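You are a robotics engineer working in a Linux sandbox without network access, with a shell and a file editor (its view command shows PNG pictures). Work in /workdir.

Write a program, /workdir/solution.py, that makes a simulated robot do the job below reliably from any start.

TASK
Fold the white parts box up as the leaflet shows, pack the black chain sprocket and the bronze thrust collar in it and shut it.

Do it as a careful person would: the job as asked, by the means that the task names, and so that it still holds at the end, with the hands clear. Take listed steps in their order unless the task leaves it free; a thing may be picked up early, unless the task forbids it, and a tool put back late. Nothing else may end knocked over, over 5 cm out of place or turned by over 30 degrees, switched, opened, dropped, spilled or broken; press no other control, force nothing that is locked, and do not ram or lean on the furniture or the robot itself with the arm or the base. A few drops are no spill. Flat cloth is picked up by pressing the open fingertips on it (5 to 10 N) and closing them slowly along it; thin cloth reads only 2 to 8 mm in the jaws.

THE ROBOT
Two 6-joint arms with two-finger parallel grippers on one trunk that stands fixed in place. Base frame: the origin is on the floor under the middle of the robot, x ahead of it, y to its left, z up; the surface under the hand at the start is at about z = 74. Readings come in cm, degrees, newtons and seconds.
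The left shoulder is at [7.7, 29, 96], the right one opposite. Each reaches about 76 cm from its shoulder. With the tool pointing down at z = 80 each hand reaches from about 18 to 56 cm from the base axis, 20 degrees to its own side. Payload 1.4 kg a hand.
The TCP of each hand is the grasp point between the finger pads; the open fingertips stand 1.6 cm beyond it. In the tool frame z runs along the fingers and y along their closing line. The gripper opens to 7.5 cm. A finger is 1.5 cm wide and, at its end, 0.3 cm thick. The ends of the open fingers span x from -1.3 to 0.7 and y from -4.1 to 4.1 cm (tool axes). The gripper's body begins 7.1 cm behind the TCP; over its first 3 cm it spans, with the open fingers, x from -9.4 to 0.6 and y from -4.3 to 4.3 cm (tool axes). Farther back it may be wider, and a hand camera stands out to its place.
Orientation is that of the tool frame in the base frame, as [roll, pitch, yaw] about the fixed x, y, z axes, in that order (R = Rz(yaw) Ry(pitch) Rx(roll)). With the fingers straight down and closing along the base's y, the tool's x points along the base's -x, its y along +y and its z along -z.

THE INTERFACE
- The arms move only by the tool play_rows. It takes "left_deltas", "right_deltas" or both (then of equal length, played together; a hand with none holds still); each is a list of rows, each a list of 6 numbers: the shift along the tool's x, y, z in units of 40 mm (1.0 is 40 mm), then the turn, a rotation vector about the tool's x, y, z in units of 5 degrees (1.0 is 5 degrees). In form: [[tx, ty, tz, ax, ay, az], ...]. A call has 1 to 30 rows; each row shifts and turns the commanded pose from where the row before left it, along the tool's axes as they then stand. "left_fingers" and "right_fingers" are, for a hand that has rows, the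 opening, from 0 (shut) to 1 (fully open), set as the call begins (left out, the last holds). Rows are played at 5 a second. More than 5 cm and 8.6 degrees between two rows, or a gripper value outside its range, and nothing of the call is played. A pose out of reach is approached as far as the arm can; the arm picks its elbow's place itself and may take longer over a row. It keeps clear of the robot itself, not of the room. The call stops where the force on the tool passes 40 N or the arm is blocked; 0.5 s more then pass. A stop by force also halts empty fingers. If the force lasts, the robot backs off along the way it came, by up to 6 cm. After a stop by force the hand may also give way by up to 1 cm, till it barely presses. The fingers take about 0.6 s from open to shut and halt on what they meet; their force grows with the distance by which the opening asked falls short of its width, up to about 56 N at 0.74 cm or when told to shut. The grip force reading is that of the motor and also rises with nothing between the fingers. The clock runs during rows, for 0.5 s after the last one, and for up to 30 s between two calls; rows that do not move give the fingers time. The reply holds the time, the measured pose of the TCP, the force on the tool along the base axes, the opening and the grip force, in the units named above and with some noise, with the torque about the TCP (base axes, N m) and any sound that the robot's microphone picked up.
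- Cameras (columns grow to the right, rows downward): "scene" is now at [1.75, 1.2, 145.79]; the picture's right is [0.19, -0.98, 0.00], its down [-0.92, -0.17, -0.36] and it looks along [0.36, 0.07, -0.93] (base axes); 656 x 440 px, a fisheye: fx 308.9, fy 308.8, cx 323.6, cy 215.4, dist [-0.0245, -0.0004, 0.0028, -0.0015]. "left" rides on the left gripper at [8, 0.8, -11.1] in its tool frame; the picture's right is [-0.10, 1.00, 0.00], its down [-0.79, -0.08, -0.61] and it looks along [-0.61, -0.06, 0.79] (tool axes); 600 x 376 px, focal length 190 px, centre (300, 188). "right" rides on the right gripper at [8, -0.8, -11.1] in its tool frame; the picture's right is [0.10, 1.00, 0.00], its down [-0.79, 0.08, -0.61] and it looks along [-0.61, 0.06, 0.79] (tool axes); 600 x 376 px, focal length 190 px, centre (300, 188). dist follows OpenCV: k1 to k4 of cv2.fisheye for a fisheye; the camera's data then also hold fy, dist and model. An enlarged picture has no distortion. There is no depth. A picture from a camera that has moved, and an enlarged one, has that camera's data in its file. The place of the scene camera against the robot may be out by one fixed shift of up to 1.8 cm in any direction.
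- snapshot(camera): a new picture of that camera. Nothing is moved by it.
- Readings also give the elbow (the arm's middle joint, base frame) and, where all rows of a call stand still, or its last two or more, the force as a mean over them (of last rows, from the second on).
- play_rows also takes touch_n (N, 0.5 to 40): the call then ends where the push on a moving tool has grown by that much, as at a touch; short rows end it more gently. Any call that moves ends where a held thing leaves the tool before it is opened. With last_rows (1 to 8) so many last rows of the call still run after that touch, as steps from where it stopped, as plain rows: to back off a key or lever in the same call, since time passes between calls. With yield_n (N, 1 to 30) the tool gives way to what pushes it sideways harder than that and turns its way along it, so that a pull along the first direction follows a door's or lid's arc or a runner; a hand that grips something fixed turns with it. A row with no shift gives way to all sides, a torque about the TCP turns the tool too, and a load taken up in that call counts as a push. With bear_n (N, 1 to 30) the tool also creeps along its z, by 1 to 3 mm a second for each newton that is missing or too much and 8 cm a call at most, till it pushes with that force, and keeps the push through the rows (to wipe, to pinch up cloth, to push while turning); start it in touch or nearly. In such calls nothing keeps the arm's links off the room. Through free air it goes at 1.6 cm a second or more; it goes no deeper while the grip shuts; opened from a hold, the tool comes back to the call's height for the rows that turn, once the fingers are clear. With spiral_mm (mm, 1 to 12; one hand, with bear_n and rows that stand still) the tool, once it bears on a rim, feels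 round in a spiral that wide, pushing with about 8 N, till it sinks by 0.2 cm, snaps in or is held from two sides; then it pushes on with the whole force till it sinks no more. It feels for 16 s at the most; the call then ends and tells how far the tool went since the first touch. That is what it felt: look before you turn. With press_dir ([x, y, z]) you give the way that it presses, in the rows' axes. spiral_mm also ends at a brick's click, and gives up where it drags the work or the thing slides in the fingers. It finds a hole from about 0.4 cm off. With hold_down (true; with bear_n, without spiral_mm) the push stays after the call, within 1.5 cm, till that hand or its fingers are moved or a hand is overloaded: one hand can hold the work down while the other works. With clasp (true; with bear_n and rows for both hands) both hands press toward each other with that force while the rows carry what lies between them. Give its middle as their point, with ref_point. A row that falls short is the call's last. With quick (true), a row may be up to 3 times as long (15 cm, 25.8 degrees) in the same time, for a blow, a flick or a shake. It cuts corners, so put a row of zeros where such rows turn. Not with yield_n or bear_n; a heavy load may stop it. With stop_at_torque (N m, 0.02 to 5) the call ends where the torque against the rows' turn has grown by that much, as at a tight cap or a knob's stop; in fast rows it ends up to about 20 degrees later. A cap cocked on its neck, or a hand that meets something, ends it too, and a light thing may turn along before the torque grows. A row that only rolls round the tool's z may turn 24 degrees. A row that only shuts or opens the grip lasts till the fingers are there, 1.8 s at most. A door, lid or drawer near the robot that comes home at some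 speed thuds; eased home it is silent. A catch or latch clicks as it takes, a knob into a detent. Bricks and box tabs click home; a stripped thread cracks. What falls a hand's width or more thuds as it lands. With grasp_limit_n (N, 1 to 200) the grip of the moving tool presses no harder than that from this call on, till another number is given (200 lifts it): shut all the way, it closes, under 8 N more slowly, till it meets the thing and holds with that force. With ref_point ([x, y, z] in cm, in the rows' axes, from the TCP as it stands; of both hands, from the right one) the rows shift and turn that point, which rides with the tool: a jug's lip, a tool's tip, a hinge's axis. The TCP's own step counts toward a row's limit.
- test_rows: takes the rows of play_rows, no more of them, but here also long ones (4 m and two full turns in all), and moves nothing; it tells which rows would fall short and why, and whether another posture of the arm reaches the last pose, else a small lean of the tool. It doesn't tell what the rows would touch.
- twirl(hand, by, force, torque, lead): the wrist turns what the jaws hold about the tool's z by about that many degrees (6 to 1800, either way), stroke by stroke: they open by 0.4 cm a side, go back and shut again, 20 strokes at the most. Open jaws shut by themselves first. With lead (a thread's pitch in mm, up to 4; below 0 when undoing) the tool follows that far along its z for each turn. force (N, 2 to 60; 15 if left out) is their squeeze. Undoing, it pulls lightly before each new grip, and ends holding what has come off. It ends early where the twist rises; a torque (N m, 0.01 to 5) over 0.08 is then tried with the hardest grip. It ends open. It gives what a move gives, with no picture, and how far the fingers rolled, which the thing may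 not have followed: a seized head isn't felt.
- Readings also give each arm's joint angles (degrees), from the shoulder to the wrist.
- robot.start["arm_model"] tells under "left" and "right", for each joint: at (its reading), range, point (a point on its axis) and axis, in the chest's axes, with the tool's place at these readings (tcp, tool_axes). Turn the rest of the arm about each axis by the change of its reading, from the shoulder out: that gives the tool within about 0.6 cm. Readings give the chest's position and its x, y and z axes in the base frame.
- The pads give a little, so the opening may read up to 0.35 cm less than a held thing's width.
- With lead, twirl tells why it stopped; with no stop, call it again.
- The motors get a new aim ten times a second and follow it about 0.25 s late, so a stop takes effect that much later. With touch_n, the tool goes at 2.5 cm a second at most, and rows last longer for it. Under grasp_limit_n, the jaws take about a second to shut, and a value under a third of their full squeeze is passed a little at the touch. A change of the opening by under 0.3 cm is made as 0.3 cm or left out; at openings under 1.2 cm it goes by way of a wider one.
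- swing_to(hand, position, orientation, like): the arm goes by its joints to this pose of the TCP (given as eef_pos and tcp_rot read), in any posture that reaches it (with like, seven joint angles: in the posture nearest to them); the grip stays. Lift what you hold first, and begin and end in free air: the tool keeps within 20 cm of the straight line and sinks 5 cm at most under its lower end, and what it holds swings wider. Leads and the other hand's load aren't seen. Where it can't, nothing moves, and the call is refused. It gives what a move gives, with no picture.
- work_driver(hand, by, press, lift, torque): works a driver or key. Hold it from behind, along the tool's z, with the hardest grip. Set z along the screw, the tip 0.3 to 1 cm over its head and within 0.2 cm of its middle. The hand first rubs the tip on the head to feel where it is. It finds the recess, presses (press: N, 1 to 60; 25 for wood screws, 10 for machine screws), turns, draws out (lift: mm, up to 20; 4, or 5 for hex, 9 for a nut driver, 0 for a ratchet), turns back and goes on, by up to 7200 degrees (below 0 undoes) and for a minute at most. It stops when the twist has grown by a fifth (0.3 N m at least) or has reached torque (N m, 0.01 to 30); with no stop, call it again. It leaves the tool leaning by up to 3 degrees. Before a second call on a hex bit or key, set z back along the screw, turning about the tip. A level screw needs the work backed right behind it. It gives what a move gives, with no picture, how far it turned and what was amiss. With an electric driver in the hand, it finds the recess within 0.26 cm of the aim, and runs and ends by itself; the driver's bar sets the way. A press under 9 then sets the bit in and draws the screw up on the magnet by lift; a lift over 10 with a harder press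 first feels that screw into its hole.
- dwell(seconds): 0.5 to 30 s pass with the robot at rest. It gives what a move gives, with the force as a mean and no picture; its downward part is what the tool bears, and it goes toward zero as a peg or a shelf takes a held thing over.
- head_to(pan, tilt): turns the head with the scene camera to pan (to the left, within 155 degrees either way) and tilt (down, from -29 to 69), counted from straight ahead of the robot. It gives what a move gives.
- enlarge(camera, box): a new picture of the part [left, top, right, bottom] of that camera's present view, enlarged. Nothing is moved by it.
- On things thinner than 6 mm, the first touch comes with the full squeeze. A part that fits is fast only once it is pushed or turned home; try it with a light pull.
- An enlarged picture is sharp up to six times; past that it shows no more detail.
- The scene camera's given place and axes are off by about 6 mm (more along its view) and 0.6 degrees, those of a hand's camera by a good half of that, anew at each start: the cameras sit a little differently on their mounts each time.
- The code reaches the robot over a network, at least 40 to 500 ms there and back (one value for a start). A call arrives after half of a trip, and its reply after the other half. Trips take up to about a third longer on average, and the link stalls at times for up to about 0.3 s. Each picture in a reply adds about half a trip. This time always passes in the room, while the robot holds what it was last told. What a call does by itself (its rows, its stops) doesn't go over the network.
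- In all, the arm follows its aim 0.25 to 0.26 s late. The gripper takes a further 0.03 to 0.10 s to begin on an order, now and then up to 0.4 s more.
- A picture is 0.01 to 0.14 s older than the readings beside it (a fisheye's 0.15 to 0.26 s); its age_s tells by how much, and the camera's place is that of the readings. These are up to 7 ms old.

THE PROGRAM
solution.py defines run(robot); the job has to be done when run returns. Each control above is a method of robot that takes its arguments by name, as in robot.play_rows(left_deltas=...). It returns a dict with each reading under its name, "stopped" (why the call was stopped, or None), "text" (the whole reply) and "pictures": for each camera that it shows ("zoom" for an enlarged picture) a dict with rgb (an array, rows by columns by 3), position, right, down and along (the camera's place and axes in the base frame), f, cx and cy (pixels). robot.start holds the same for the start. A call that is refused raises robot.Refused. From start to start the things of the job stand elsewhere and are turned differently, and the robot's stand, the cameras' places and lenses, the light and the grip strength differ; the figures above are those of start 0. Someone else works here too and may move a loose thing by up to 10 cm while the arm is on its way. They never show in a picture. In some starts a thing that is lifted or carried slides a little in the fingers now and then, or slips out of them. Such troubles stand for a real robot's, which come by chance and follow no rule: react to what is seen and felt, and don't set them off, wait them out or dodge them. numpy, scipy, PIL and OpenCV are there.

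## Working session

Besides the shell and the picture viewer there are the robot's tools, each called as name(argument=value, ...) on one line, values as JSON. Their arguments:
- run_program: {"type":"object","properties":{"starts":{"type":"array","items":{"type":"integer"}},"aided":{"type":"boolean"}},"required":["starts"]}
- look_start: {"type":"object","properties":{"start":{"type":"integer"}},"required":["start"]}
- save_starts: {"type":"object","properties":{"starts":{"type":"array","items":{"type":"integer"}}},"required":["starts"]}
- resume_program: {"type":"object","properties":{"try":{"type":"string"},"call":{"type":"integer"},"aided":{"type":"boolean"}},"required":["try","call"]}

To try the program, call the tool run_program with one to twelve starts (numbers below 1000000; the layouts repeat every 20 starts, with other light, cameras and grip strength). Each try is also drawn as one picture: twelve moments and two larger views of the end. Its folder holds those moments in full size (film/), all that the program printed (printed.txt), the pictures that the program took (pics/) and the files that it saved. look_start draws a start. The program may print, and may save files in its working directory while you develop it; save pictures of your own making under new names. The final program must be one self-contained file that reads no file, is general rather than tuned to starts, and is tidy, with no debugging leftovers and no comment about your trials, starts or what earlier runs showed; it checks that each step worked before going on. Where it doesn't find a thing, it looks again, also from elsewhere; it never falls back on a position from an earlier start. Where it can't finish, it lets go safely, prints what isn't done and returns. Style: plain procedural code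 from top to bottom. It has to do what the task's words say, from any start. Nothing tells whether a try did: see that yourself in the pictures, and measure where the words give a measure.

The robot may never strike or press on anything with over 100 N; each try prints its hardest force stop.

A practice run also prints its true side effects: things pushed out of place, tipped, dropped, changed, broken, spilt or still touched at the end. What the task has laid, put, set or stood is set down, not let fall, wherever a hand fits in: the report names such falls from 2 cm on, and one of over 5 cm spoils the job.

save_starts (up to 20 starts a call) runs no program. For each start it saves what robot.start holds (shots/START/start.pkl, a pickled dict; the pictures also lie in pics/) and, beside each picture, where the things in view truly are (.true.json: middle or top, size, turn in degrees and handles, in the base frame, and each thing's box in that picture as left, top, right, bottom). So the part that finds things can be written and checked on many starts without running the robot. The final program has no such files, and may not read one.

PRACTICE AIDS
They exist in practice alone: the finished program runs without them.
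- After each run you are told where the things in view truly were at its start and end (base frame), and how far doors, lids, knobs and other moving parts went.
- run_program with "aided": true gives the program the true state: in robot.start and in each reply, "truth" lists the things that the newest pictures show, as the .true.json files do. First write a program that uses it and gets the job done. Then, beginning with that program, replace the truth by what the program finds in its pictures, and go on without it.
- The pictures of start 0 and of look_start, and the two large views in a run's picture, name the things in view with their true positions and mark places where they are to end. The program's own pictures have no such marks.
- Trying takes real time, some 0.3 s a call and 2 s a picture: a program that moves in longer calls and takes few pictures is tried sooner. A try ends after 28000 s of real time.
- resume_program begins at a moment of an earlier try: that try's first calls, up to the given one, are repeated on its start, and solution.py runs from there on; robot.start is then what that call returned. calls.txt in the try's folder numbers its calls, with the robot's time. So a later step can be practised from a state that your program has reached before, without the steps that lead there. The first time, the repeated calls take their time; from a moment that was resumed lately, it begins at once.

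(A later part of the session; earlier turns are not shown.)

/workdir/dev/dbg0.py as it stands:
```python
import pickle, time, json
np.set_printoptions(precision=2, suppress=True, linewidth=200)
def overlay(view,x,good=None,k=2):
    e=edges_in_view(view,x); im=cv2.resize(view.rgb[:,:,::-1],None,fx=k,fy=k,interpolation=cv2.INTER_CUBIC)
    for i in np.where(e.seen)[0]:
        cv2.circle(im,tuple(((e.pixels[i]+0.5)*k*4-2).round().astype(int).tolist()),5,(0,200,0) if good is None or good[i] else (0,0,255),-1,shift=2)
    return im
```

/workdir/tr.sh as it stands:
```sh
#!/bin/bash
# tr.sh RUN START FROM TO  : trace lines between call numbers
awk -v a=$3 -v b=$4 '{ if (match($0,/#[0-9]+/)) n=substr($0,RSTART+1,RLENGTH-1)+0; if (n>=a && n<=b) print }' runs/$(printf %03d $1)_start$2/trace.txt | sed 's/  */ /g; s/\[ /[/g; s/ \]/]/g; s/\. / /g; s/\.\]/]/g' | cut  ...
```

```bash
cd /workdir; cat > tmp/t.sh <<'E'
#!/bin/bash
cd /workdir; ./tr.sh $1 $2 $3 $4 330 | sed 's/front=[0-9]* top=[0-9]* inner=[0-9]* //; s/s[-+]=[89][0-9]* //g; s/e[-+][-+]=[89][0-9]* //g' | cut -c1-${5:-190}
E
chmod +x tmp/t.sh; grep -n "CHECKPOINT\|PRINT" runs/112_start165/trace.txt | cut -c1-80 | tail -12; tmp/t.sh 112 165 385 450 | grep -v "park:"
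```

```text
324:== 596 #304 CHECKPOINT 7 s-=78 e--=85 e-+=87 s+=79 e+-=86 e++=88 B[33.8, 4.5
363:== 659 #340 CHECKPOINT 8 front=90 top=80 inner=99 s-=90 e--=90 e-+=88 s+=89 
408:== 754 #381 CHECKPOINT 9 top=80 inner=99 back=39 lid=16 flap=20 s-=90 e-+=87
454:== 849 #424 CHECKPOINT 10 top=80 inner=99 back=39 lid=13 flap=-3 s-=90 e-+=8
475:PRINT #441 the left hand can't get there; trying again
489:PRINT #456 the left hand can't get there; trying again
503:PRINT #471 the left hand can't get there; trying again
517:PRINT #486 the left hand can't get there; trying again
531:PRINT #501 the left hand can't get there; trying again
545:PRINT #516 FAILED the left hand can't get there
550:PRINT #522 1000 #522 end front=90 top=80 back=38 lid=14 flap=-3 s-=89 e--=90
551:PRINT #522 real 1124
 look 43 #385 r ok=True 95/0.70 dpose [2.1 -1.8] -2.2 {'top': 3.7, 'inner': -3.4} 0.2s back=39 flap=20 B[37.4, 5.1, 74.1],-2,0
#386 carry:4 r [-8 -2 3.2] d [0 0.2 0.3] F [1 0 1] op 7.50 g 0 back=39 flap=20 B[37.4, 5.1, 74.1],-2,0
#387 carry:5 r [-8 -2 3.2] d [0.1 0.2 0.1] F [-0 -3 4] op 0.20 g 59 back=38 flap=20 B[37.0, 5.3, 74.2],0,0
#388 carry:9 r [-8 -2 3.2] d [0.8 -0 0.1] F [6 4 -0] op 0.20 g 59 back=38 flap=20 B[39.0, 8.2, 74.3],39,1
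#389 carry:10 r [-8 -2 3.2] d [0.7 0.1 0] F [2 -1 -0] op 4.00 g 0 back=38 flap=20 B[39.0, 8.2, 74.1],39,0
== 780 #389 carry [41 6 0.6] back=38 flap=20 B[39.0, 8.2, 74.1],39,0
#390 shift_box:23 r [-8 -2 9] d [-0 -0.4 -0.4] F [-0 0 -3] op 4.00 g 0 back=38 flap=20 B[39.0, 8.2, 74.1],39,0
 look 44 #391 r ok=True 97/0.78 dpose [2.4 -2] -2.5 {'top': 3.8, 'inner': -3.4} 0.2s back=38 flap=20 B[39.0, 8.2, 74.1],39,0
#392 travel:12 r [-8 -2 9] d [0 -0.3 -0.4] F [6 1 -0] op 7.50 g 0 back=38 flap=20 B[39.0, 8.2, 74.1],39,0
 look 45 #393 r ok=True 113/0.81 dpose [2.3 -2.1] -2.6 {'top': 3.8, 'inner': -3.3} 0.1s back=38 flap=20 B[39.0, 8.2, 74.1],39,0
#394 carry:4 r [-8 -2 3.2] d [0.2 -0.4 0.4] F [-0 -0 2] op 7.50 g 0 back=38 flap=20 B[39.0, 8.2, 74.1],39,0
#395 carry:5 r [-8 -2 3.2] d [0.1 -0.4 0.1] F [-3 1 4] op 0.20 g 60 back=38 flap=20 B[38.8, 8.1, 74.1],39,0
#396 carry:9 r [-8 -2 3.2] d [0.3 -0.2 0.1] F [6 -0 -1] op 0.20 g 60 back=38 flap=20 B[36.9, 8.2, 74.2],39,0
#397 carry:10 r [-8 -2 3.2] d [0.3 -0.3 -0] F [-0 -0 -1] op 4.00 g 0 back=38 flap=20 B[36.9, 8.2, 74.1],39,0
== 796 #397 carry [39.5 6 0.6] back=38 flap=20 B[36.9, 8.2, 74.1],39,0
#398 shift_box:23 r [-8 -2 9] d [-0.1 -0.2 -0.2] F [1 0 -3] op 4.00 g 0 back=38 flap=20 B[36.9, 8.2, 74.1],39,0
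 look 46 #399 r ok=True 101/0.74 dpose [2.4 -2.1] -2.1 {'top': 3.8, 'inner': -3.3} 0.2s back=38 flap=20 B[36.9, 8.2, 74.1],39,0
#401 rise:5 l [11.4 29.5 24] d [-0.2 -0.4 0.6] F [-2 -0 -2] op 7.50 g 0 top=80 back=38 lid=16 flap=20 B[36.9, 8.2, 74.1],39,0
#402 travel:10 l [7 8.9 24] d [-1 0.2 0.2] F [-4 5 -3] op 7.50 g 0 top=80 inner=99 back=38 lid=16 flap=20 B[36.9, 8.2, 74.1],39,0
#403 travel:12 l [7 8.9 15] d [-0.6 -0.4 0.2] F [1 -1 1] op 7.50 g 0 top=80 inner=99 back=38 lid=16 flap=20 B[36.9, 8.2, 74.1],39,0
 look 47 #404 l ok=True 146/0.84 dpose [2.4 -2] -2.0 {'top': 3.8, 'inner': -3.3} 0.1s top=80 inner=99 back=38 lid=16 flap=20 B[36.9, 8.2, 74.1],39,0
#405 rise:5 l [7.1 8.8 24] d [-0.3 -0.9 0.6] F [-2 4 -2] op 7.50 g 0 top=80 inner=99 back=38 lid=16 flap=20 B[36.9, 8.2, 74.1],39,0
#406 travel:10 l [12.8 19.5 23.7] d [-0 -0.2 0.2] F [-1 -0 1] op 7.50 g 0 top=80 inner=99 back=38 lid=16 flap=20 B[36.9, 8.2, 74.1],39,0
#407 travel:12 l [11.9 19.8 17] d [0 -0.2 0.3] F [0 -2 1] op 6.00 g 0 top=80 inner=99 back=38 lid=16 flap=20 B[36.9, 8.2, 74.1],39,0
#408 travel:12 r [-0.5 -8.3 8] d [0 0.7 0.1] F [-4 2 1] op 0.00 g 45 lid=16 flap=20 B[36.9, 8.2, 74.1],39,0
#409 touch_down:2 r [0 -6.9 7.1] d [0.2 0.2 0.5] F [1 -1 2] op 0.00 g 45 lid=16 flap=20 B[36.9, 8.2, 74.1],39,0
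#410 touch_down:3 r [0 -6.9 6.1] d [-0.3 0.2 -0.1] F [-2 -1 14] op 0.00 g 45 lid=15 flap=20 B[36.9, 8.2, 74.1],39,0
#411 turn_wing:5 l [10.5 17.4 12.9] d [-0.2 -0.3 0.3] F [1 0 1] op 6.00 g 0 lid=15 flap=20 B[36.9, 8.2, 74.1],39,0
#412 turn_wing:6 l [10.5 17.4 12.9] d [-0.2 -0.4 0.1] F [1 3 3] op 0.20 g 59 lid=10 flap=20 w+=21 B[36.9, 8.2, 74.1],39,0
#413 turn_wing:8 l [3.9 17.1 13.2] d [-0.2 0.3 0.2] F [1 -3 0] op 0.22 g 59 back=41 lid=11 flap=-20 w+=158 B[36.7, 8.3, 74.3],40,1
#414 turn_wing:9 l [3.9 17.1 13.2] d [-0 0.4 0.2] F [1 -3 -0] op 0.23 g 59 back=41 lid=11 flap=-20 w+=158 B[36.7, 8.3, 74.3],40,1
#415 turn_wing:10 l [6.8 15 14.6] d [0 0.2 -0.1] F [-2 3 -2] op 0.20 g 59 back=43 lid=13 flap=-3 w+=97 B[36.8, 8.4, 74.2],39,0
#416 turn_wing:11 l [6.8 15 14.6] d [-0.3 -0 -0] F [-3 3 -2] op 3.50 g 0 back=39 lid=13 flap=-3 w+=94 B[36.8, 8.4, 74.1],39,0
#417 turn_wing:12 l [6.6 16.6 19.4] d [-0.2 -0.3 0.5] F [-2 -1 -3] op 3.50 g 0 lid=13 flap=-3 w+=94 B[36.8, 8.4, 74.1],39,0
#418 release_blank:1 r [0 -6.9 6.6] d [-0.3 0.3 -0.4] F [-0 1 -3] op 0.00 g 45 lid=13 flap=-3 w+=94 B[36.8, 8.4, 74.2],39,0
#419 release_blank:2 r [-0.5 -8.3 8] d [-0.2 -0.6 -0.3] F [1 -0 -3] op 0.00 g 45 lid=13 flap=-3 w+=94 B[36.8, 8.4, 74.1],39,0
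== 844 #420 turn_wing w+ l 165 top=80 inner=99 back=39 lid=13 flap=-3 w+=94 B[36.8, 8.4, 74.1],39,0
#421 rise:5 l [6.7 16.5 24] d [-0.2 -0.3 0.5] F [-3 1 -3] op 3.50 g 0 top=80 inner=99 back=39 lid=13 flap=-3 w+=94 B[36.8, 8.4, 74.1],39,0
#422 travel:10 l [7 8.9 24] d [-0.1 -0 0.3] F [-2 5 -3] op 3.50 g 0 top=80 inner=99 back=39 lid=13 flap=-3 w+=94 B[36.8, 8.4, 74.1],39,0
#423 travel:12 l [7 8.9 15] d [-0.1 -0.1 0.2] F [2 1 2] op 7.50 g 0 top=80 inner=99 back=39 lid=13 flap=-3 w+=94 B[36.8, 8.4, 74.1],39,0
 look 48 #424 l ok=True 145/0.85 dpose [2.4 -2.1] -2.5 {'top': 3.6, 'inner': -3.3, 'flap': 3.0} 4.6s top=80 inner=99 back=39 lid=13 flap=-3 w+=94 B[36.8, 8.4, 74.1],39,0
== 849 #424 CHECKPOINT 10 top=80 inner=99 back=39 lid=13 flap=-3 w+=94 B[36.8, 8.4, 74.1],39,0
#425 rise:5 l [7 8.8 24] d [0.2 -0.6 0.5] F [-3 4 -3] op 7.50 g 0 top=80 inner=99 back=39 lid=13 flap=-3 w+=94 B[36.8, 8.4, 74.1],39,0
#426 travel:10 l [-7.1 -11 23.9] d [-0.4 0.7 -0.8] F [0 -4 2] op 7.50 g 0 back=39 lid=13 B[36.8, 8.4, 74.1],39,0
#427 travel:12 l [-8 -2.1 9] d [-0.1 -0.5 2.3] F [-1 5 1] op 7.50 g 0 back=39 lid=13 B[36.8, 8.4, 74.1],39,0
 look 49 #428 l ok=True 91/0.72 dpose [2.6 -3.3] -2.3 {'top': 3.6, 'inner': -3.3} 0.1s back=39 lid=13 B[36.8, 8.4, 74.1],39,0
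#429 carry:4 l [-8 -2.1 3.2] d [0.1 -0.2 0.5] F [-0 6 1] op 7.50 g 0 back=39 lid=13 B[36.8, 8.4, 74.1],39,0
#430 carry:5 l [-8 -2.1 3.2] d [0 -0.4 0.5] F [0 5 2] op 0.21 g 55 back=40 lid=14 B[36.4, 8.0, 74.2],39,0
#431 carry:9 l [-8 -2.1 3.2] d [0.6 -0.6 0.4] F [3 -5 -1] op 0.21 g 55 back=40 lid=14 B[37.5, 6.0, 74.2],15,0
#432 carry:10 l [-8 -2.1 3.2] d [0.3 -0.2 0.1] F [4 -6 -2] op 4.01 g 0 back=38 lid=14 B[37.5, 6.0, 74.1],15,0
== 870 #432 carry [39.5 3 0.2] back=38 lid=14 B[37.5, 6.0, 74.1],15,0
#433 shift_box:23 l [-8 -2.1 9] d [0.2 0 0.2] F [-0 0 -2] op 4.01 g 0 back=38 lid=14 B[37.5, 6.0, 74.1],15,0
 look 50 #434 l ok=True 69/0.84 dpose [2.1 -2.2] -2.6 {'top': 3.6, 'inner': -3.3} 0.2s back=38 lid=14 B[37.5, 6.0, 74.1],15,0
#435 rise:5 l [-4.7 -10.3 24] d [-0.3 0.6 0.4] F [-0 0 1] op 4.01 g 0 lid=14 w+=94 B[37.5, 6.0, 74.1],15,0
#436 travel:10 l [-7 8.9 24] d [0 -0.3 -0.5] F [-1 -1 -3] op 4.01 g 0 top=80 inner=99 back=38 lid=14 flap=-3 w+=94 B[37.5, 6.0, 74.1],15,0
#437 travel:12 l [-7 8.9 15] d [-0.2 -0.3 0.1] F [-1 0 1] op 7.50 g 0 top=80 inner=99 back=38 lid=14 flap=-3 w+=94 B[37.5, 6.0, 74.1],15,0
 look 51 #438 l ok=True 103/0.72 dpose [2.1 -2.3] -2.5 {'top': 3.5, 'inner': -3.3, 'flap': 2.9} 0.3s top=80 inner=99 back=38 lid=14 flap=-3 w+=94 B[37.5, 6.0, 74.1],15,0
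#439 rise:5 l [-6.9 9 24] d [0.4 -0.8 0.5] F [-3 2 -2] op 7.50 g 0 top=80 inner=99 back=38 lid=14 flap=-3 w+=94 B[37.5, 6.0, 74.1],15,0
#440 travel:10 l [-11.8 20 24] d [-0.2 -0.7 0.8] F [1 -2 3] op 7.50 g 0 top=80 inner=99 back=38 lid=14 flap=-3 w+=94 B[37.5, 6.0, 74.1],15,0
 >> left hand out of reach, approached as far as the arm can: row 3 (row 3: the arm would meet the robot's body; short by 2.3 cm and 0.0 degrees)
SHORT ROW
#441 travel:12 l [-11.8 20 17] d [-0.2 -0.8 3.5] F [2 1 3] op 6.00 g 0 STOP top=80 inner=99 back=38 lid=14 flap=-3 w+=94 B[37.5, 6.0, 74.1],15,0
PRINT #441 the left hand can't get there; trying again
#442 rise:5 l [-11.7 19.9 24] d [0.2 -0.8 3.1] F [-2 -0 -2] op 6.00 g 0 top=80 inner=99 back=38 lid=14 flap=-3 w+=94 B[37.5, 6.0, 74.1],15,0
== 890 #445 let_go front=90 top=80 back=38 lid=14 flap=-3 w+=94 B[37.5, 6.0, 74.1],15,0
 look 52 #447 s ok=True 184/0.75 dpose [2.1 -2] -2.2 {'top': 3.5, 'inner': -3.3, 'flap': 2.1} 0.3s back=38 lid=14 flap=-3 w+=94 B[37.5, 6.0, 74.1],15,0
#450 rise:5 l [-1.6 33.6 24] d [-0 -0.2 -0.1] F [-1 -0 -3] op 6.00 g 0 back=38 lid=14 flap=-3 w+=94 B[37.5, 6.0, 74.1],15,0
```

```bash
cd /workdir && grep -n "CHECKPOINT\|PRINT" runs/112_start157/trace.txt | cut -c1-90 | tail -12; n=$(grep "CHECKPOINT 7" runs/112_start157/trace.txt | sed 's/.*#\([0-9]*\).*/\1/'); ./tr.sh 112 157 $n $((n+125)) 260 | grep -v "park:\|rise:" | sed 's/e[-+]+=[89][0-9]* //g' | cut -c1-215; sed -n 110,230p src/h_two.py
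```

```text
247:== 443 #243 CHECKPOINT 4 inner=21 s-=78 e--=85 s+=77 B[37.1, -6.5, 74.2],-10,0
268:== 488 #261 CHECKPOINT 5 inner=21 s-=78 e--=85 s+=78 e+-=86 B[37.1, -6.5, 74.2],-10,0
289:== 534 #280 CHECKPOINT 6 s-=78 e--=85 e-+=88 s+=78 e+-=86 B[37.0, -6.5, 74.2],-10,0
320:== 606 #309 CHECKPOINT 7 s-=78 e--=85 e-+=88 s+=78 e+-=86 e++=89 B[37.2, -3.0, 74.2],-
388:PRINT #375 the tabs haven't clicked; trying again
405:PRINT #401 the box isn't seen; trying again
416:PRINT #417 the box isn't seen; trying again
427:PRINT #433 the box isn't seen; trying again
438:PRINT #449 the box isn't seen; trying again
449:PRINT #465 FAILED the box isn't seen
453:PRINT #470 1539 #470 end front=45 top=40 inner=60 back=4 s-=78 e--=85 e-+=87 s+=77 e+-
454:PRINT #470 real 2107
 look 33 #309 l ok=True 144/0.87 dpose [-1.7 -0.3] -1.1 {} 0.4s s-=78 e--=85 s+=78 e+-=86 B[37.2, -3.0, 74.2],-9,0
== 606 #309 fold_ear s-=78 e--=85 s+=78 e+-=86 B[37.2, -3.0, 74.2],-9,0
== 606 #309 CHECKPOINT 7 s-=78 e--=85 s+=78 e+-=86 B[37.2, -3.0, 74.2],-9,0
#311 travel:12 r [-0 -15 10] d [-0.2 0.2 -0.1] F [1 -1 4] op 7.49 g 0 inner=21 s-=78 e--=85 s+=78 e+-=86 B[37.2, -3.0, 74.2],-9,0
 look 34 #312 r ok=True 148/0.97 dpose [-1.6 -0.3] -1.0 {} 0.1s inner=21 s-=78 e--=85 s+=78 e+-=86 B[37.2, -3.0, 74.2],-9,0
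#313 travel:6 l [-9.7 35.9 23.3] d [-0.5 -0.2 0.2] F [3 0 3] op 7.49 g 0 inner=21 s-=78 e--=85 s+=78 e+-=86 B[37.2, -3.0, 74.2],-9,0
#314 travel:12 l [0.3 5.6 9.5] d [-0.1 -0.3 0] F [-0 0 2] op 7.49 g 0 inner=21 s-=78 e--=85 s+=78 e+-=86 B[37.2, -3.0, 74.2],-9,0
 look 35 #315 l ok=True 154/0.92 dpose [-1.6 -0.4] -1.0 {} 0.1s inner=21 s-=78 e--=85 s+=78 e+-=86 B[37.2, -3.0, 74.2],-9,0
#316 touch_down:2 l [0.3 5.6 7.3] d [0.1 -0.3 0.1] F [-0 0 1] op 7.49 g 0 inner=21 s-=78 e--=85 s+=78 e+-=86 B[37.2, -3.0, 74.2],-9,0
#317 touch_down:3 l [0.3 5.6 6.3] d [-0.7 -0.2 -0.2] F [-1 1 8] op 7.49 g 0 inner=21 s-=78 e--=85 s+=81 e+-=86 B[37.2, -3.1, 74.1],-9,0
#318 hold_sides:7 l [0.3 5.6 6] d [-0.8 -0.2 -0.2] F [-1 0 15] op 6.57 g 0 inner=21 s-=81 e--=85 s+=82 e+-=86 B[37.2, -3.1, 74.1],-9,0
#319 hold_sides:7 l [0.3 5.6 5.6] d [-0.8 -0.2 -0.2] F [-0 1 15] op 5.66 g 0 inner=21 s-=86 e--=85 s+=85 e+-=86 B[37.2, -3.1, 74.1],-9,0
#320 hold_sides:7 l [0.3 5.6 5.3] d [-0.7 -0.2 -0.2] F [-0 0 16] op 4.75 g 0 inner=21 s-=90 e--=85 s+=89 e+-=86 B[37.2, -3.1, 74.1],-9,0
#321 raise_front:5 r [-0 -22.3 5.5] d [-0 0 -0.1] F [-3 1 1] op 0.00 g 40 inner=21 s-=90 e--=85 s+=89 e+-=86 B[37.2, -3.1, 74.1],-9,0
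#322 raise_front:6 r [-0 -18.3 0.5] d [-0.1 -0.1 0.1] F [2 -3 3] op 0.00 g 40 inner=22 s-=91 e--=85 s+=89 e+-=86 B[37.2, -3.1, 74.1],-9,0
#323 raise_front:8 r [-5.6 -8.8 9.8] d [-0.1 -0.3 -0.2] F [4 -1 0] op 0.00 g 40 front=65 top=8 inner=35 back=2 s-=91 e--=89 s+=89 e+-=88 B[37.2, -3.0, 74.4],-10,2
#324 raise_front:10 r [-5.6 -9.8 9] d [-0.1 -0.3 -0.2] F [-0 -0 2] op 2.51 g 0 front=68 top=6 inner=32 back=2 s-=91 e--=89 s+=89 e+-=88 B[37.2, -3.0, 74.4],-10,2
#325 raise_front:10 r [-5.6 -10.7 8.2] d [-0.3 -0.2 -0.3] F [0 -1 3] op 4.98 g 0 front=69 top=6 inner=31 s-=91 e--=89 s+=89 e+-=88 B[37.2, -3.0, 74.3],-10,1
#326 roll_over:9 r [-5.6 -6.9 7.5] d [-0.5 -0.6 -0.3] F [-4 -6 3] op 4.98 g 0 front=90 top=10 inner=36 s-=91 e--=90 s+=89 e+-=90 B[37.2, -3.0, 74.3],-10,1
#327 roll_over:9 r [-5.6 -5.9 5.9] d [-0.5 -0.7 -0.1] F [-4 -5 4] op 5.59 g 0 front=90 top=23 inner=50 s-=91 e--=90 s+=89 e+-=90 B[37.2, -2.9, 74.1],-10,0
#328 roll_over:9 r [-5.6 -6.3 4.3] d [-0.5 -0.1 0.2] F [-5 -3 4] op 6.00 g 1 front=90 top=39 inner=57 s-=91 e--=90 s+=89 e+-=90 B[37.2, -2.9, 74.1],-10,0
#329 roll_over:9 r [-5.6 -6.6 3.4] d [-0.4 0 0.1] F [-4 -1 5] op 5.70 g 1 front=90 top=59 inner=58 s-=91 e--=90 s+=89 e+-=90 B[37.2, -2.9, 74.1],-10,0
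#330 roll_over:9 r [-5.6 -6.9 3] d [-0.2 0.1 -0.3] F [-4 -2 4] op 5.24 g 0 front=89 top=76 inner=59 s-=91 e--=90 s+=89 e+-=90 B[37.2, -2.9, 74.1],-10,0
#331 roll_over:9 r [-5.6 -7 2.9] d [0.1 0.5 -0.4] F [-5 -1 3] op 4.64 g 1 front=88 top=82 inner=59 s-=91 e--=90 s+=89 e+-=89 B[37.2, -2.9, 74.1],-10,0
#332 roll_over:9 r [-5.6 -7 2.8] d [0.2 0.5 -0.4] F [-3 -1 3] op 3.65 g 1 front=88 top=84 inner=64 s-=91 e--=90 s+=89 e+-=89 B[37.2, -2.9, 74.1],-10,0
#333 snap_tabs:4 r [-5.6 -7.4 2.6] d [0.3 0.7 -0.3] F [-4 -3 2] op 1.98 g 11 front=89 top=86 inner=78 s-=91 e--=90 s+=89 e+-=90 B[37.2, -2.9, 74.1],-10,0
#334 snap_tabs:8 r [4.8 -7.3 6] d [0.2 0.7 -0.2] F [1 -2 15] op 1.86 g 16 front=89 top=84 inner=82 s-=91 e--=90 s+=89 e+-=90 B[37.2, -2.9, 74.1],-10,0
#335 snap_tabs:8 r [4.8 -7.3 6] d [0.2 0.6 -0.2] F [-1 -2 16] op 1.86 g 16 front=89 top=84 inner=82 s-=91 e--=90 s+=89 e+-=90 B[37.2, -2.9, 74.1],-10,0
#336 snap_tabs:8 r [4.8 -7.3 6] d [0.2 0.6 -0.3] F [-1 -2 23] op 1.86 g 15 front=89 top=84 inner=82 s-=91 e--=90 s+=89 e+-=90 B[37.2, -2.9, 74.1],-10,0
#337 snap_tabs:8 r [4.8 -7.3 6] d [0.2 0.6 -0.3] F [-2 -1 23] op 1.86 g 20 front=89 top=84 inner=82 s-=91 e--=90 s+=89 e+-=90 B[37.2, -2.9, 74.1],-10,0
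#338 snap_tabs:8 r [4.8 -7.3 6] d [0.2 0.6 -0.3] F [-2 -1 23] op 1.82 g 29 front=89 top=83 inner=83 s-=91 e--=90 s+=89 e+-=90 B[37.2, -2.9, 74.1],-10,0
#339 snap_tabs:8 r [4.8 -7.3 6] d [0.2 0.6 -0.3] F [-2 -3 24] op 1.82 g 20 front=89 top=83 inner=83 s-=91 e--=90 s+=89 e+-=90 B[37.2, -2.9, 74.1],-10,0
#340 snap_tabs:8 r [4.8 -7.3 6] d [0.1 0.5 -0.4] F [-2 -2 27] op 1.82 g 21 front=89 top=83 inner=84 s-=91 e--=90 s+=89 e+-=90 B[37.2, -2.9, 74.1],-10,0
#341 snap_tabs:8 r [4.8 -7.3 6] d [0.1 0.5 -0.4] F [-1 -0 27] op 1.82 g 21 front=89 top=83 inner=84 s-=91 e--=90 s+=89 e+-=90 B[37.2, -2.9, 74.1],-10,0
#342 snap_tabs:8 r [4.8 -7.3 6] d [0.2 0.6 -0.4] F [-2 -1 27] op 1.75 g 39 front=89 top=82 inner=85 s-=91 e--=90 s+=89 e+-=90 B[37.2, -2.9, 74.1],-10,0
#343 snap_tabs:8 r [4.8 -7.3 6] d [0.2 0.6 -0.4] F [-3 -1 26] op 1.79 g 16 front=89 top=82 inner=85 s-=91 e--=90 s+=89 e+-=90 B[37.2, -2.9, 74.1],-10,0
#344 snap_tabs:8 r [4.8 -7.3 6] d [-0 0.5 -0.6] F [-1 -1 28] op 1.75 g 30 front=89 top=81 inner=86 s-=91 e--=90 s+=89 e+-=90 B[37.2, -2.9, 74.1],-10,0
#345 snap_tabs:8 r [4.8 -7.3 6] d [-0 0.5 -0.7] F [-2 -1 27] op 1.75 g 16 front=89 top=81 inner=86 s-=91 e--=90 s+=89 e+-=90 B[37.2, -2.9, 74.1],-10,0
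#346 snap_tabs:8 r [4.8 -7.3 6] d [0 0.5 -0.6] F [-0 0 30] op 1.71 g 40 front=89 top=80 inner=87 s-=91 e--=90 s+=89 e+-=90 B[37.2, -2.9, 74.1],-10,0
#347 snap_tabs:8 r [4.8 -7.3 6] d [0 0.5 -0.6] F [-2 -1 28] op 1.75 g 16 front=89 top=80 inner=88 s-=91 e--=90 s+=89 e+-=90 B[37.2, -2.9, 74.1],-10,0
#348 snap_tabs:8 r [4.8 -7.3 6] d [0 0.5 -0.7] F [-1 -0 30] op 1.71 g 30 front=89 top=80 inner=88 s-=91 e--=90 s+=89 e+-=90 B[37.2, -2.9, 74.1],-10,0
#349 snap_tabs:8 r [4.8 -7.3 6] d [-0 0.4 -0.7] F [-1 -1 28] op 1.71 g 16 front=89 top=80 inner=88 s-=91 e--=90 s+=89 e+-=90 B[37.2, -2.9, 74.1],-10,0
#350 snap_tabs:8 r [4.8 -7.3 6] d [0 0.5 -0.6] F [-1 -0 28] op 1.63 g 43 front=89 top=79 inner=90 s-=91 e--=90 s+=89 e+-=90 B[37.2, -2.9, 74.1],-10,0
#351 snap_tabs:8 r [4.8 -7.3 6] d [-0 0.4 -0.7] F [-2 -2 28] op 1.67 g 12 front=89 top=79 inner=90 s-=91 e--=90 s+=89 e+-=90 B[37.2, -2.9, 74.1],-10,0
#352 snap_tabs:8 r [4.8 -7.3 6] d [-0 0.4 -0.7] F [-1 -1 27] op 1.63 g 29 front=89 top=78 inner=91 s-=91 e--=90 s+=89 e+-=90 B[37.2, -2.9, 74.1],-10,0
#353 snap_tabs:8 r [4.8 -7.3 6] d [0 0.5 -0.6] F [-1 1 28] op 1.67 g 12 front=89 top=78 inner=91 s-=91 e--=90 s+=89 e+-=90 B[37.2, -2.9, 74.1],-10,0
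#354 snap_tabs:8 r [4.8 -7.3 6] d [-0 0.5 -0.7] F [-2 -1 28] op 1.56 g 44 front=89 top=77 inner=93 s-=91 e--=90 s+=89 e+-=90 B[37.2, -2.9, 74.1],-10,0
#355 snap_tabs:8 r [4.8 -7.3 6] d [0 0.5 -0.6] F [-0 -1 28] op 1.63 g 8 front=89 top=76 inner=93 s-=91 e--=90 s+=89 e+-=90 B[37.2, -2.9, 74.1],-10,0
#356 snap_tabs:8 r [4.8 -7.3 6] d [-0.1 0.5 -0.7] F [-1 0 27] op 1.56 g 28 front=89 top=76 inner=94 s-=91 e--=90 s+=89 e+-=90 B[37.2, -2.9, 74.1],-10,0
#357 snap_tabs:8 r [4.8 -7.3 6] d [-0 0.5 -0.7] F [-1 -0 27] op 1.60 g 7 front=89 top=76 inner=94 s-=91 e--=90 s+=89 e+-=90 B[37.2, -2.9, 74.1],-10,0
#358 snap_tabs:8 r [4.8 -7.3 6] d [0 0.6 -0.6] F [-0 1 29] op 1.44 g 44 front=89 top=74 inner=98 s-=91 e--=90 s+=89 e+-=90 B[37.2, -2.9, 74.1],-10,0
#359 snap_tabs:8 r [4.8 -7.3 6] d [-0 0.5 -0.6] F [-1 1 29] op 1.56 g 4 front=89 top=74 inner=98 s-=91 e--=90 s+=89 e+-=90 B[37.2, -2.9, 74.1],-10,0
#360 snap_tabs:8 r [4.8 -7.3 6] d [-0.1 0.5 -0.7] F [-2 1 27] op 1.44 g 29 front=89 top=74 inner=99 s-=91 e--=90 s+=89 e+-=90 B[37.2, -2.9, 74.1],-10,0
#361 snap_tabs:8 r [4.8 -7.3 6] d [0 0.5 -0.6] F [-1 1 28] op 1.56 g 5 front=89 top=74 inner=98 s-=91 e--=90 s+=89 e+-=90 B[37.2, -2.9, 74.1],-10,0
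#362 snap_tabs:8 r [4.8 -7.3 6] d [-0.1 0.6 -0.7] F [-1 -0 28] op 1.33 g 41 front=89 top=71 inner=103 s-=92 e--=90 s+=89 e+-=90 B[37.2, -2.9, 74.1],-10,0
#363 snap_tabs:8 r [4.8 -7.3 6] d [-0.1 0.5 -0.7] F [-2 1 28] op 1.56 g 0 front=89 top=71 inner=103 s-=92 e--=90 s+=89 e+-=90 B[37.2, -2.9, 74.1],-10,0
#364 snap_tabs:11 r [4.8 -7.3 6] d [0.3 0.5 0.2] F [-3 0 7] op 1.56 g 0 front=89 top=71 inner=103 s-=92 e--=90 s+=89 e+-=90 B[37.2, -2.9, 74.1],-10,0
#365 snap_tabs:12 r [-5.6 -7.4 2.3] d [0.5 0.2 -0.2] F [-1 -0 3] op 3.04 g 0 front=89 top=72 inner=93 s-=92 e--=90 s+=89 e+-=90 B[37.2, -2.9, 74.1],-10,0
#366 roll_over:12 r [-5.6 -7 2.8] d [0.3 0.2 -0.1] F [4 3 -1] op 3.65 g 0 front=88 top=70 inner=81 s-=92 e--=90 s+=89 e+-=89 B[37.2, -2.9, 74.1],-10,0
#367 roll_over:12 r [-5.6 -7 2.9] d [0.1 0.3 -0.2] F [4 3 -2] op 4.64 g 0 front=86 top=66 inner=76 s-=92 e--=90 s+=89 e+-=89 B[37.2, -2.9, 74.1],-10,0
#368 roll_over:12 r [-5.6 -6.9 3] d [-0.1 0.2 -0.1] F [3 2 -2] op 5.24 g 0 front=85 top=61 inner=74 s-=92 e--=90 s+=89 e+-=89 B[37.2, -2.9, 74.1],-10,0
#369 roll_over:12 r [-5.6 -6.6 3.4] d [-0.2 0.1 -0.1] F [3 2 -2] op 5.74 g 0 front=81 top=56 inner=69 s-=92 e--=89 s+=89 e+-=89 B[37.2, -2.9, 74.1],-10,0
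#370 roll_over:12 r [-5.6 -6.3 4.3] d [-0.2 -0 -0.1] F [3 2 -2] op 6.04 g 0 front=67 top=52 inner=65 s-=92 e--=89 s+=89 e+-=88 B[37.2, -2.9, 74.1],-10,0
#371 roll_over:13 r [-5.6 -7.4 9.3] d [1 0.8 -0.8] F [-4 -3 -3] op 6.04 g 3 front=56 top=47 inner=71 back=18 s-=92 e--=89 s+=91 e+-=88 e++=102 B[37.9, -3.4, 76.5],-5,18
 >> stopped in row 3 (right hand): the held thing left the tool; the commanded pose is now the measured one
#373 roll_over:14 l [0.3 5.6 5.6] d [-0.8 -0.2 0.1] F [-0 -0 -1] op 4.86 g 0 front=55 top=48 inner=72 back=16 lid=3 s-=90 e--=89 s+=90 e+-=88 B[37.4, -3.9, 77.0],-6,19
#373 roll_over:14 l [0.3 5.6 5.6] d [-0.8 -0.2 0.1] F [-0 -0 -1] op 4.86 g 0 front=55 top=48 inner=72 back=16 lid=3 s-=90 e--=89 s+=90 e+-=88 B[37.4, -3.9, 77.0],-6,19
#374 roll_over:15 l [0.3 5.6 9.5] d [-0.1 -0.3 0.5] F [2 0 -2] op 4.86 g 0 front=58 top=48 inner=71 back=11 lid=5 s-=89 e--=91 s+=90 e+-=89 B[37.4, -3.8, 77.1],-7,17
PRINT #375 the tabs haven't clicked; trying again
 >> stopped (right hand): the held thing left the tool; the commanded pose is now the measured one
== 725 #378 let_go front=45 top=39 inner=62 back=7 lid=3 s-=78 e--=86 s+=78 e+-=85 B[33.5, -33.4, 89.6],-18,35
 look 36 #380 s ok=False 0/0.00 dpose [2.1 28.6] -0.4 {'front': 6.7, 'top': 35.0, 'inner': -29.7, 'back': -6.7, 'lid': -2.5} 29.6s front=45 top=39 inner=62 back=7 lid=2 s-=78 e--=86 s+=78 e+-=85 B[33.5, -33.4, 89.6]
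 look 37 #382 s ok=False 0/0.00 dpose [3.6 30] -4.6 {'front': 6.6, 'top': 35.0, 'inner': -29.7, 'back': -6.7, 'lid': -2.5} 29.6s front=45 top=39 inner=62 back=7 lid=2 s-=78 e--=86 s+=78 e+-=85 B[33.4, -33.4, 89.6],-
 look 38 #384 s ok=False 0/0.00 dpose [-7.6 39.8] 37.4 {'front': 6.6, 'top': 35.0, 'inner': -29.7, 'back': -6.7, 'lid': -2.5} 28.3s front=45 top=39 inner=62 back=7 lid=2 s-=78 e--=86 s+=78 e+-=85 B[33.4, -33.4, 89.5
 >> heard: thud
#391 along_plate:3 r [-4.3 -19.7 12] d [1.4 0.3 0.1] F [-1 0 2] op 7.49 g 0 front=45 inner=60 back=4 s-=78 e--=85 s+=77 e+-=85 B[33.2, -33.7, 75.8],-20,7
#394 along_plate:3 r [-7.7 0 12] d [3.4 0.8 -0] F [-5 -5 -1] op 7.49 g 0 inner=60 back=4 s-=78 e--=85 s+=77 B[33.2, -33.7, 75.8],-20,7
#397 travel:12 r [-0 -15 10] d [2.2 -0.4 0.2] F [1 -0 2] op 7.49 g 0 inner=60 back=4 s-=78 e--=85 s+=77 e+-=85 B[33.2, -33.7, 75.8],-20,7
 look 39 #398 r ok=False 0/0.00 dpose [2.4 30.3] 10.0 {'inner': 12.2, 'back': -4.2} 28.7s inner=60 back=4 s-=78 e--=85 s+=77 e+-=85 B[33.2, -33.7, 75.8],-20,7
 look 40 #400 r ok=False 0/0.00 dpose [2.4 30.3] 10.0 {'inner': 12.2, 'back': -4.2} 29.7s inner=60 back=4 s-=78 e--=85 s+=77 e+-=85 B[33.2, -33.7, 75.8],-20,7
#401 look:6 r [-0 -15 10] d [1.9 -0.2 0] F [0 0 2] op 7.49 g 0 inner=60 back=4 s-=78 e--=85 s+=77 e+-=85 B[33.2, -33.7, 75.8],-20,7
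PRINT #401 the box isn't seen; trying again
== 892 #404 let_go front=45 top=40 inner=60 back=4 s-=78 e--=85 s+=77 e+-=85 B[33.2, -33.7, 75.8],-20,7
 look 41 #406 s ok=False 0/0.00 dpose [5.2 19.1] 1.6 {'front': 6.8, 'top': 35.0, 'inner': -27.9, 'back': -4.2} 28.3s front=45 top=40 inner=60 back=4 s-=78 e--=85 s+=77 e+-=85 B[33.2, -33.7, 75.8],-20,7
 look 42 #408 s ok=False 0/0.00 dpose [5.2 19.1] 1.6 {'front': 6.8, 'top': 35.0, 'inner': -27.9, 'back': -4.2} 27.0s front=45 top=40 inner=60 back=4 s-=78 e--=85 s+=77 e+-=85 B[33.2, -33.7, 75.8],-20,7
 look 43 #410 s ok=False 0/0.00 dpose [2.4 19.1] -6.8 {'front': 6.8, 'top': 35.0, 'inner': -27.9, 'back': -4.2} 28.0s front=45 top=40 inner=60 back=4 s-=78 e--=85 s+=77 e+-=85 B[33.2, -33.7, 75.8],-20,7
#413 travel:12 r [-0 -15 10] d [-0.1 -0.2 -0] F [-0 -1 1] op 7.49 g 0 front=45 inner=60 back=4 s-=78 e--=85 s+=77 e+-=85 B[33.2, -33.7, 75.8],-20,7
 look 44 #414 r ok=False 0/0.00 dpose [2.4 30.3] 10.0 {'front': 6.8, 'inner': 12.2, 'back': -4.2} 26.6s front=45 inner=60 back=4 s-=78 e--=85 s+=77 e+-=85 B[33.2, -33.7, 75.8],-20,7
 look 45 #416 r ok=False 0/0.00 dpose [2.4 30.3] 10.0 {'front': 6.8, 'inner': 12.2, 'back': -4.2} 32.8s front=45 inner=60 back=4 s-=78 e--=85 s+=77 e+-=85 B[33.2, -33.7, 75.8],-20,7
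#417 look:6 r [-0 -15 10] d [-0.3 0.1 -0] F [1 1 1] op 7.49 g 0 front=45 inner=60 back=4 s-=78 e--=85 s+=77 e+-=85 B[33.2, -33.7, 75.8],-20,7
PRINT #417 the box isn't seen; trying again
== 1046 #420 let_go front=45 top=40 inner=60 back=4 s-=78 e--=85 s+=77 e+-=85 B[33.2, -33.7, 75.8],-20,7
 look 46 #422 s ok=False 0/0.00 dpose [3.8 19.1] -2.6 {'front': 6.8, 'top': 35.0, 'inner': -27.9, 'back': -4.2} 29.2s front=45 top=40 inner=60 back=4 s-=78 e--=85 s+=77 e+-=85 B[33.2, -33.7, 75.8],-20,7
 look 47 #424 s ok=False 0/0.00 dpose [5.2 19.1] 31.0 {'front': 6.8, 'top': 35.0, 'inner': -27.9, 'back': -4.2} 28.7s front=45 top=40 inner=60 back=4 s-=78 e--=85 s+=77 e+-=85 B[33.2, -33.7, 75.8],-20,7
 look 48 #426 s ok=False 0/0.00 dpose [3.8 19.1] 31.0 {'front': 6.8, 'top': 35.0, 'inner': -27.9, 'back': -4.2} 34.6s front=45 top=40 inner=60 back=4 s-=78 e--=85 s+=77 e+-=85 B[33.2, -33.7, 75.8],-20,7
#429 travel:12 r [-0 -15 10] d [-0.2 0 0.1] F [1 -1 3] op 7.49 g 0 front=45 inner=60 back=4 s-=78 e--=85 s+=77 e+-=85 B[33.2, -33.7, 75.8],-20,7
 look 49 #430 r ok=False 0/0.00 dpose [2.4 30.3] 10.0 {'front': 6.8, 'inner': 12.2, 'back': -4.2} 31.1s front=45 inner=60 back=4 s-=78 e--=85 s+=77 e+-=85 B[33.2, -33.7, 75.8],-20,7
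 look 50 #432 r ok=False 0/0.00 dpose [2.4 30.3] 10.0 {'front': 6.8, 'inner': 12.2, 'back': -4.2} 31.3s front=45 inner=60 back=4 s-=78 e--=85 s+=77 e+-=85 B[33.2, -33.7, 75.8],-20,7
#433 look:6 r [-0 -15 10] d [-0.3 0.3 0] F [0 -0 2] op 7.49 g 0 front=45 inner=60 back=4 s-=78 e--=85 s+=77 e+-=85 B[33.2, -33.7, 75.8],-20,7
PRINT #433 the box isn't seen; trying again
# The roll (the sum of the angles of the wall top's two creases), the tool's lean, its opening and its push.
ROLL_PATH = ((45, -40, 5, 0), (70, -40, 5.6, 1.5), (95, -35, 6, 3), (115, -28, 5.8, 4), (130, -20, 5.2, 5),
             (140, -14, 4.6, 5), (150, -8, 3.6, 5))
PLATE = np.array([-8, 0, -6])  # where the gripper's base meets a wall that stands between the fingers


def rocked(way, lean, roll):
    """The tool across the front wall, tipped along it so that its base comes to lie over the wall's top."""
    return leaning(way, lean) @ spin(1, np.radians(np.interp(roll, [45, 140], [0, 24])))


def behind(way, front, roll, lean=-40, opening=0):
    """The pose with the inner fingertip behind the inner wall, or under its end while that is low."""
    lead = np.interp(roll, [0, 18, 45, 100], [0, 9, 9, 0])
    edge = on_panel("inner", [way.side * np.interp(front, [0, 70], [0, 5.6]), -19.2, -HALF_CARD],
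                    {"front": front, "top": roll / 2 - lead, "inner": roll / 2 + lead})[0]
    downward = -slope(way, max(front + roll, 103 + lean))
    depth = np.interp(front + roll, [60, 90, 150, 185], [2, 1.3, 1.3, 2])  # less while the push lifts the box's front
    point = edge + downward * min(depth, (edge[2] - 0.7) / max(-downward[2], 0.01))
    return point + slope(way, lean) * (opening / 2 + 0.25 * (front + roll < 140)), rocked(way, lean, roll)


def astride(way, up=0):
    """The pose with the fingers astride the rolled wall and the gripper's base on its top."""
    return np.array([5.6 * way.side, -7.33, 2.3 + up]), rocked(way, 0, 180)


def on_ears(height):
    """The pose with the backs of the fingers across both back ears. Pressing draws the hand towards the robot."""
    return at_front(270, 5.6, height, 0.35 * np.cos(S.x[2]))


def ways_to_roll():
    ways = []
    for arm, side in product(S.arms.values(), (-1, 1)):
        way = SimpleNamespace(arm=arm, heading=90 - 90 * side, out=np.array([0, -1.0, 0]), side=side)
        way.ready = np.array([0, -15, 10]), leaning(way, -15)
        poses = [way.ready, behind(way, 0, 18), behind(way, 45, 30), astride(way), astride(way, 6.5)]
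        poses += [behind(way, 90, *state[:3]) for state in ROLL_PATH[::2]]
        way.poses = [(arm, poses, 3.5), (other(arm), [on_ears(9.5)] + [on_ears(5.4)] * (len(poses) - 1), 6)]
        ways.append(way)
    return ways


def hold_sides(holder):
    """Presses on both back ears and draws them together, which stands the side walls upright."""
    travel(holder, *on_ears(9.5), OPEN, alone=False)
    look(holder)
    touch_down(holder, on_ears(6.3), 6)
    narrowest = np.interp((angle(("side", -1)) + angle(("side", 1))) / 2, [75, 80], [4.4, 5.2])
    for opening in np.linspace(OPEN, narrowest, 4)[1:]:
        move(holder, [on_ears(3.4 + 0.39 * opening)], opening=opening, force=[0, 0, -12], rows=4)


def raise_front(way):
    """Gets the inner fingertip behind the inner wall and lifts the front wall by it."""
    arm, front, roll = way.arm, angle("front"), angle("top") + angle("inner")
    opening = 6 * (front > 35)
    point, R = behind(way, front, roll, opening=opening)
    move(arm, [(point + [0, -4, 5], R)], opening=opening, rows=6)
    move(arm, [(point + [0, -2.5, 0.8], R), (point, R)], speed=6)
    states = [(x, roll + (x - front) / 5) for x in arc(front, 70, 12)]
    move(arm, [behind(way, *state, opening=opening) for state in states], speed=5)
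    for wider in (2.5, 5) * (not opening):
        move(arm, [behind(way, *states[-1], opening=wider)], opening=wider)


def snap_tabs(way):
    """Bears on the wall's top and pinches the wall again and again till the tabs drop in. Tells whether they did."""
    arm, (point, R) = way.arm, astride(way)
    top, S.heard = (point + R @ (PLATE - TIP), R), ""
    move(arm, [astride(way, 0.3)], opening=0, rows=8, force=[0, 0, -3], grasp_limit_n=15)
    for push, squeeze in ((15, 20), (22, 20), (22, 30), (26, 20), (26, 45)) + ((29, 30), (29, 45)) * 5:
        for opening in (0, 1.5):
            with suppress(Failed):
                move(arm, [top], PLATE, 1, rows=5, force=[0, 0, -push], opening=opening, grasp_limit_n=squeeze)
        if "click" in S.heard:
            break
    move(arm, [top], PLATE, rows=3, force=[0, 0, 0])
    move(arm, [astride(way)], opening=3, rows=3)
    return "click" in S.heard


def roll_over(way):
    """Raises the front wall and rolls the inner wall down over the ears until its tabs click."""
    arm, holder = way.arm, other(way.arm)
    path = [state for state in ROLL_PATH if state[0] > angle("top") + angle("inner")]
    hold_sides(holder)
    S.doubt = {"front": (0, 92), "inner": (0, 130)}
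    raise_front(way)
    assume(("front", "top", "inner"), [52, 35, 72])  # where they spring back to
    for roll, lean, opening, push in path:
        move(arm, [behind(way, 90, roll, lean, opening)], speed=3, rows=3, force=[0, 0, -push], opening=opening)
    home = where(arm)[2] < 4.6 and snap_tabs(way)  # a hand that stays higher hasn't got astride the wall
    for roll, lean, opening, _ in ROLL_PATH[:1:-1] * (not home):
        move(arm, [behind(way, 90, roll, lean, opening)], opening=opening, force=[0, 0, 0])
    move(arm, [astride(way, 7)])
    move(holder, [on_ears(5.6)], force=[0, 0, 0], rows=2)
    move(holder, [on_ears(9.5)])
    park(holder)
    if not home:
        raise Failed("the tabs haven't clicked")


def roll_front(ways):
    """Makes the double front wall, unless it stands already: without its tabs it would lean far out."""
    way = arrive(ways)
    if angle("front") < 85:
        roll_over(way)
    assume((("side", -1), ("side", 1), ("ear", -1, -1), ("ear", 1, -1), "top", "inner"), [90, 90, 90, 90, 84, 96])
    S.doubt = dict.fromkeys(BACK_EARS, (60, 100))
    expect("front", 90)
```

```bash
cd /workdir; ls; ls src; wc -l src/*.py; cat b.sh; cat tmp/run_all.py; cat tr.sh
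```

```text
__pycache__
b.sh
ck.py
dev
dry.py
mont.py
pics
runs
shots
solution.py
src
src_038
src_039
src_041
src_042
src_048
src_049
src_058
src_075
src_082
src_083
src_087
src_094
src_095
src_098
src_103
src_105
src_109
src_112
start0
tmp
tr.sh
trace.txt
a_arm.py
b_box.py
c_motion.py
d_vision.py
e_plan.py
f_look.py
g_fold.py
h_two.py
i_rise.py
k_pack.py
l_lid.py
m_steps.py
n_main.py
z_run.py
  136 src/a_arm.py
  113 src/b_box.py
  200 src/c_motion.py
  298 src/d_vision.py
  155 src/e_plan.py
  156 src/f_look.py
  137 src/g_fold.py
  221 src/h_two.py
  166 src/i_rise.py
  172 src/k_pack.py
  123 src/l_lid.py
   17 src/m_steps.py
   34 src/n_main.py
   19 src/z_run.py
 1947 total
#!/bin/bash
# dev build: all parts + debugging aids + stdin
cd /workdir; cat src/[a-y]_*.py dev/dbg0.py dev/dbg1.py - > solution.py
def run(robot):
    global RETRY, AIDED
    RETRY=True; AIDED=False
    finish(lambda:(begin(robot),do_steps(0,99)))
#!/bin/bash
# tr.sh RUN START FROM TO  : trace lines between call numbers
awk -v a=$3 -v b=$4 '{ if (match($0,/#[0-9]+/)) n=substr($0,RSTART+1,RLENGTH-1)+0; if (n>=a && n<=b) print }' runs/$(printf %03d $1)_start$2/trace.txt | sed 's/  */ /g; s/\[ /[/g; s/ \]/]/g; s/\. / /g; s/\.\]/]/g' | cut -c1-${5:-170}
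```

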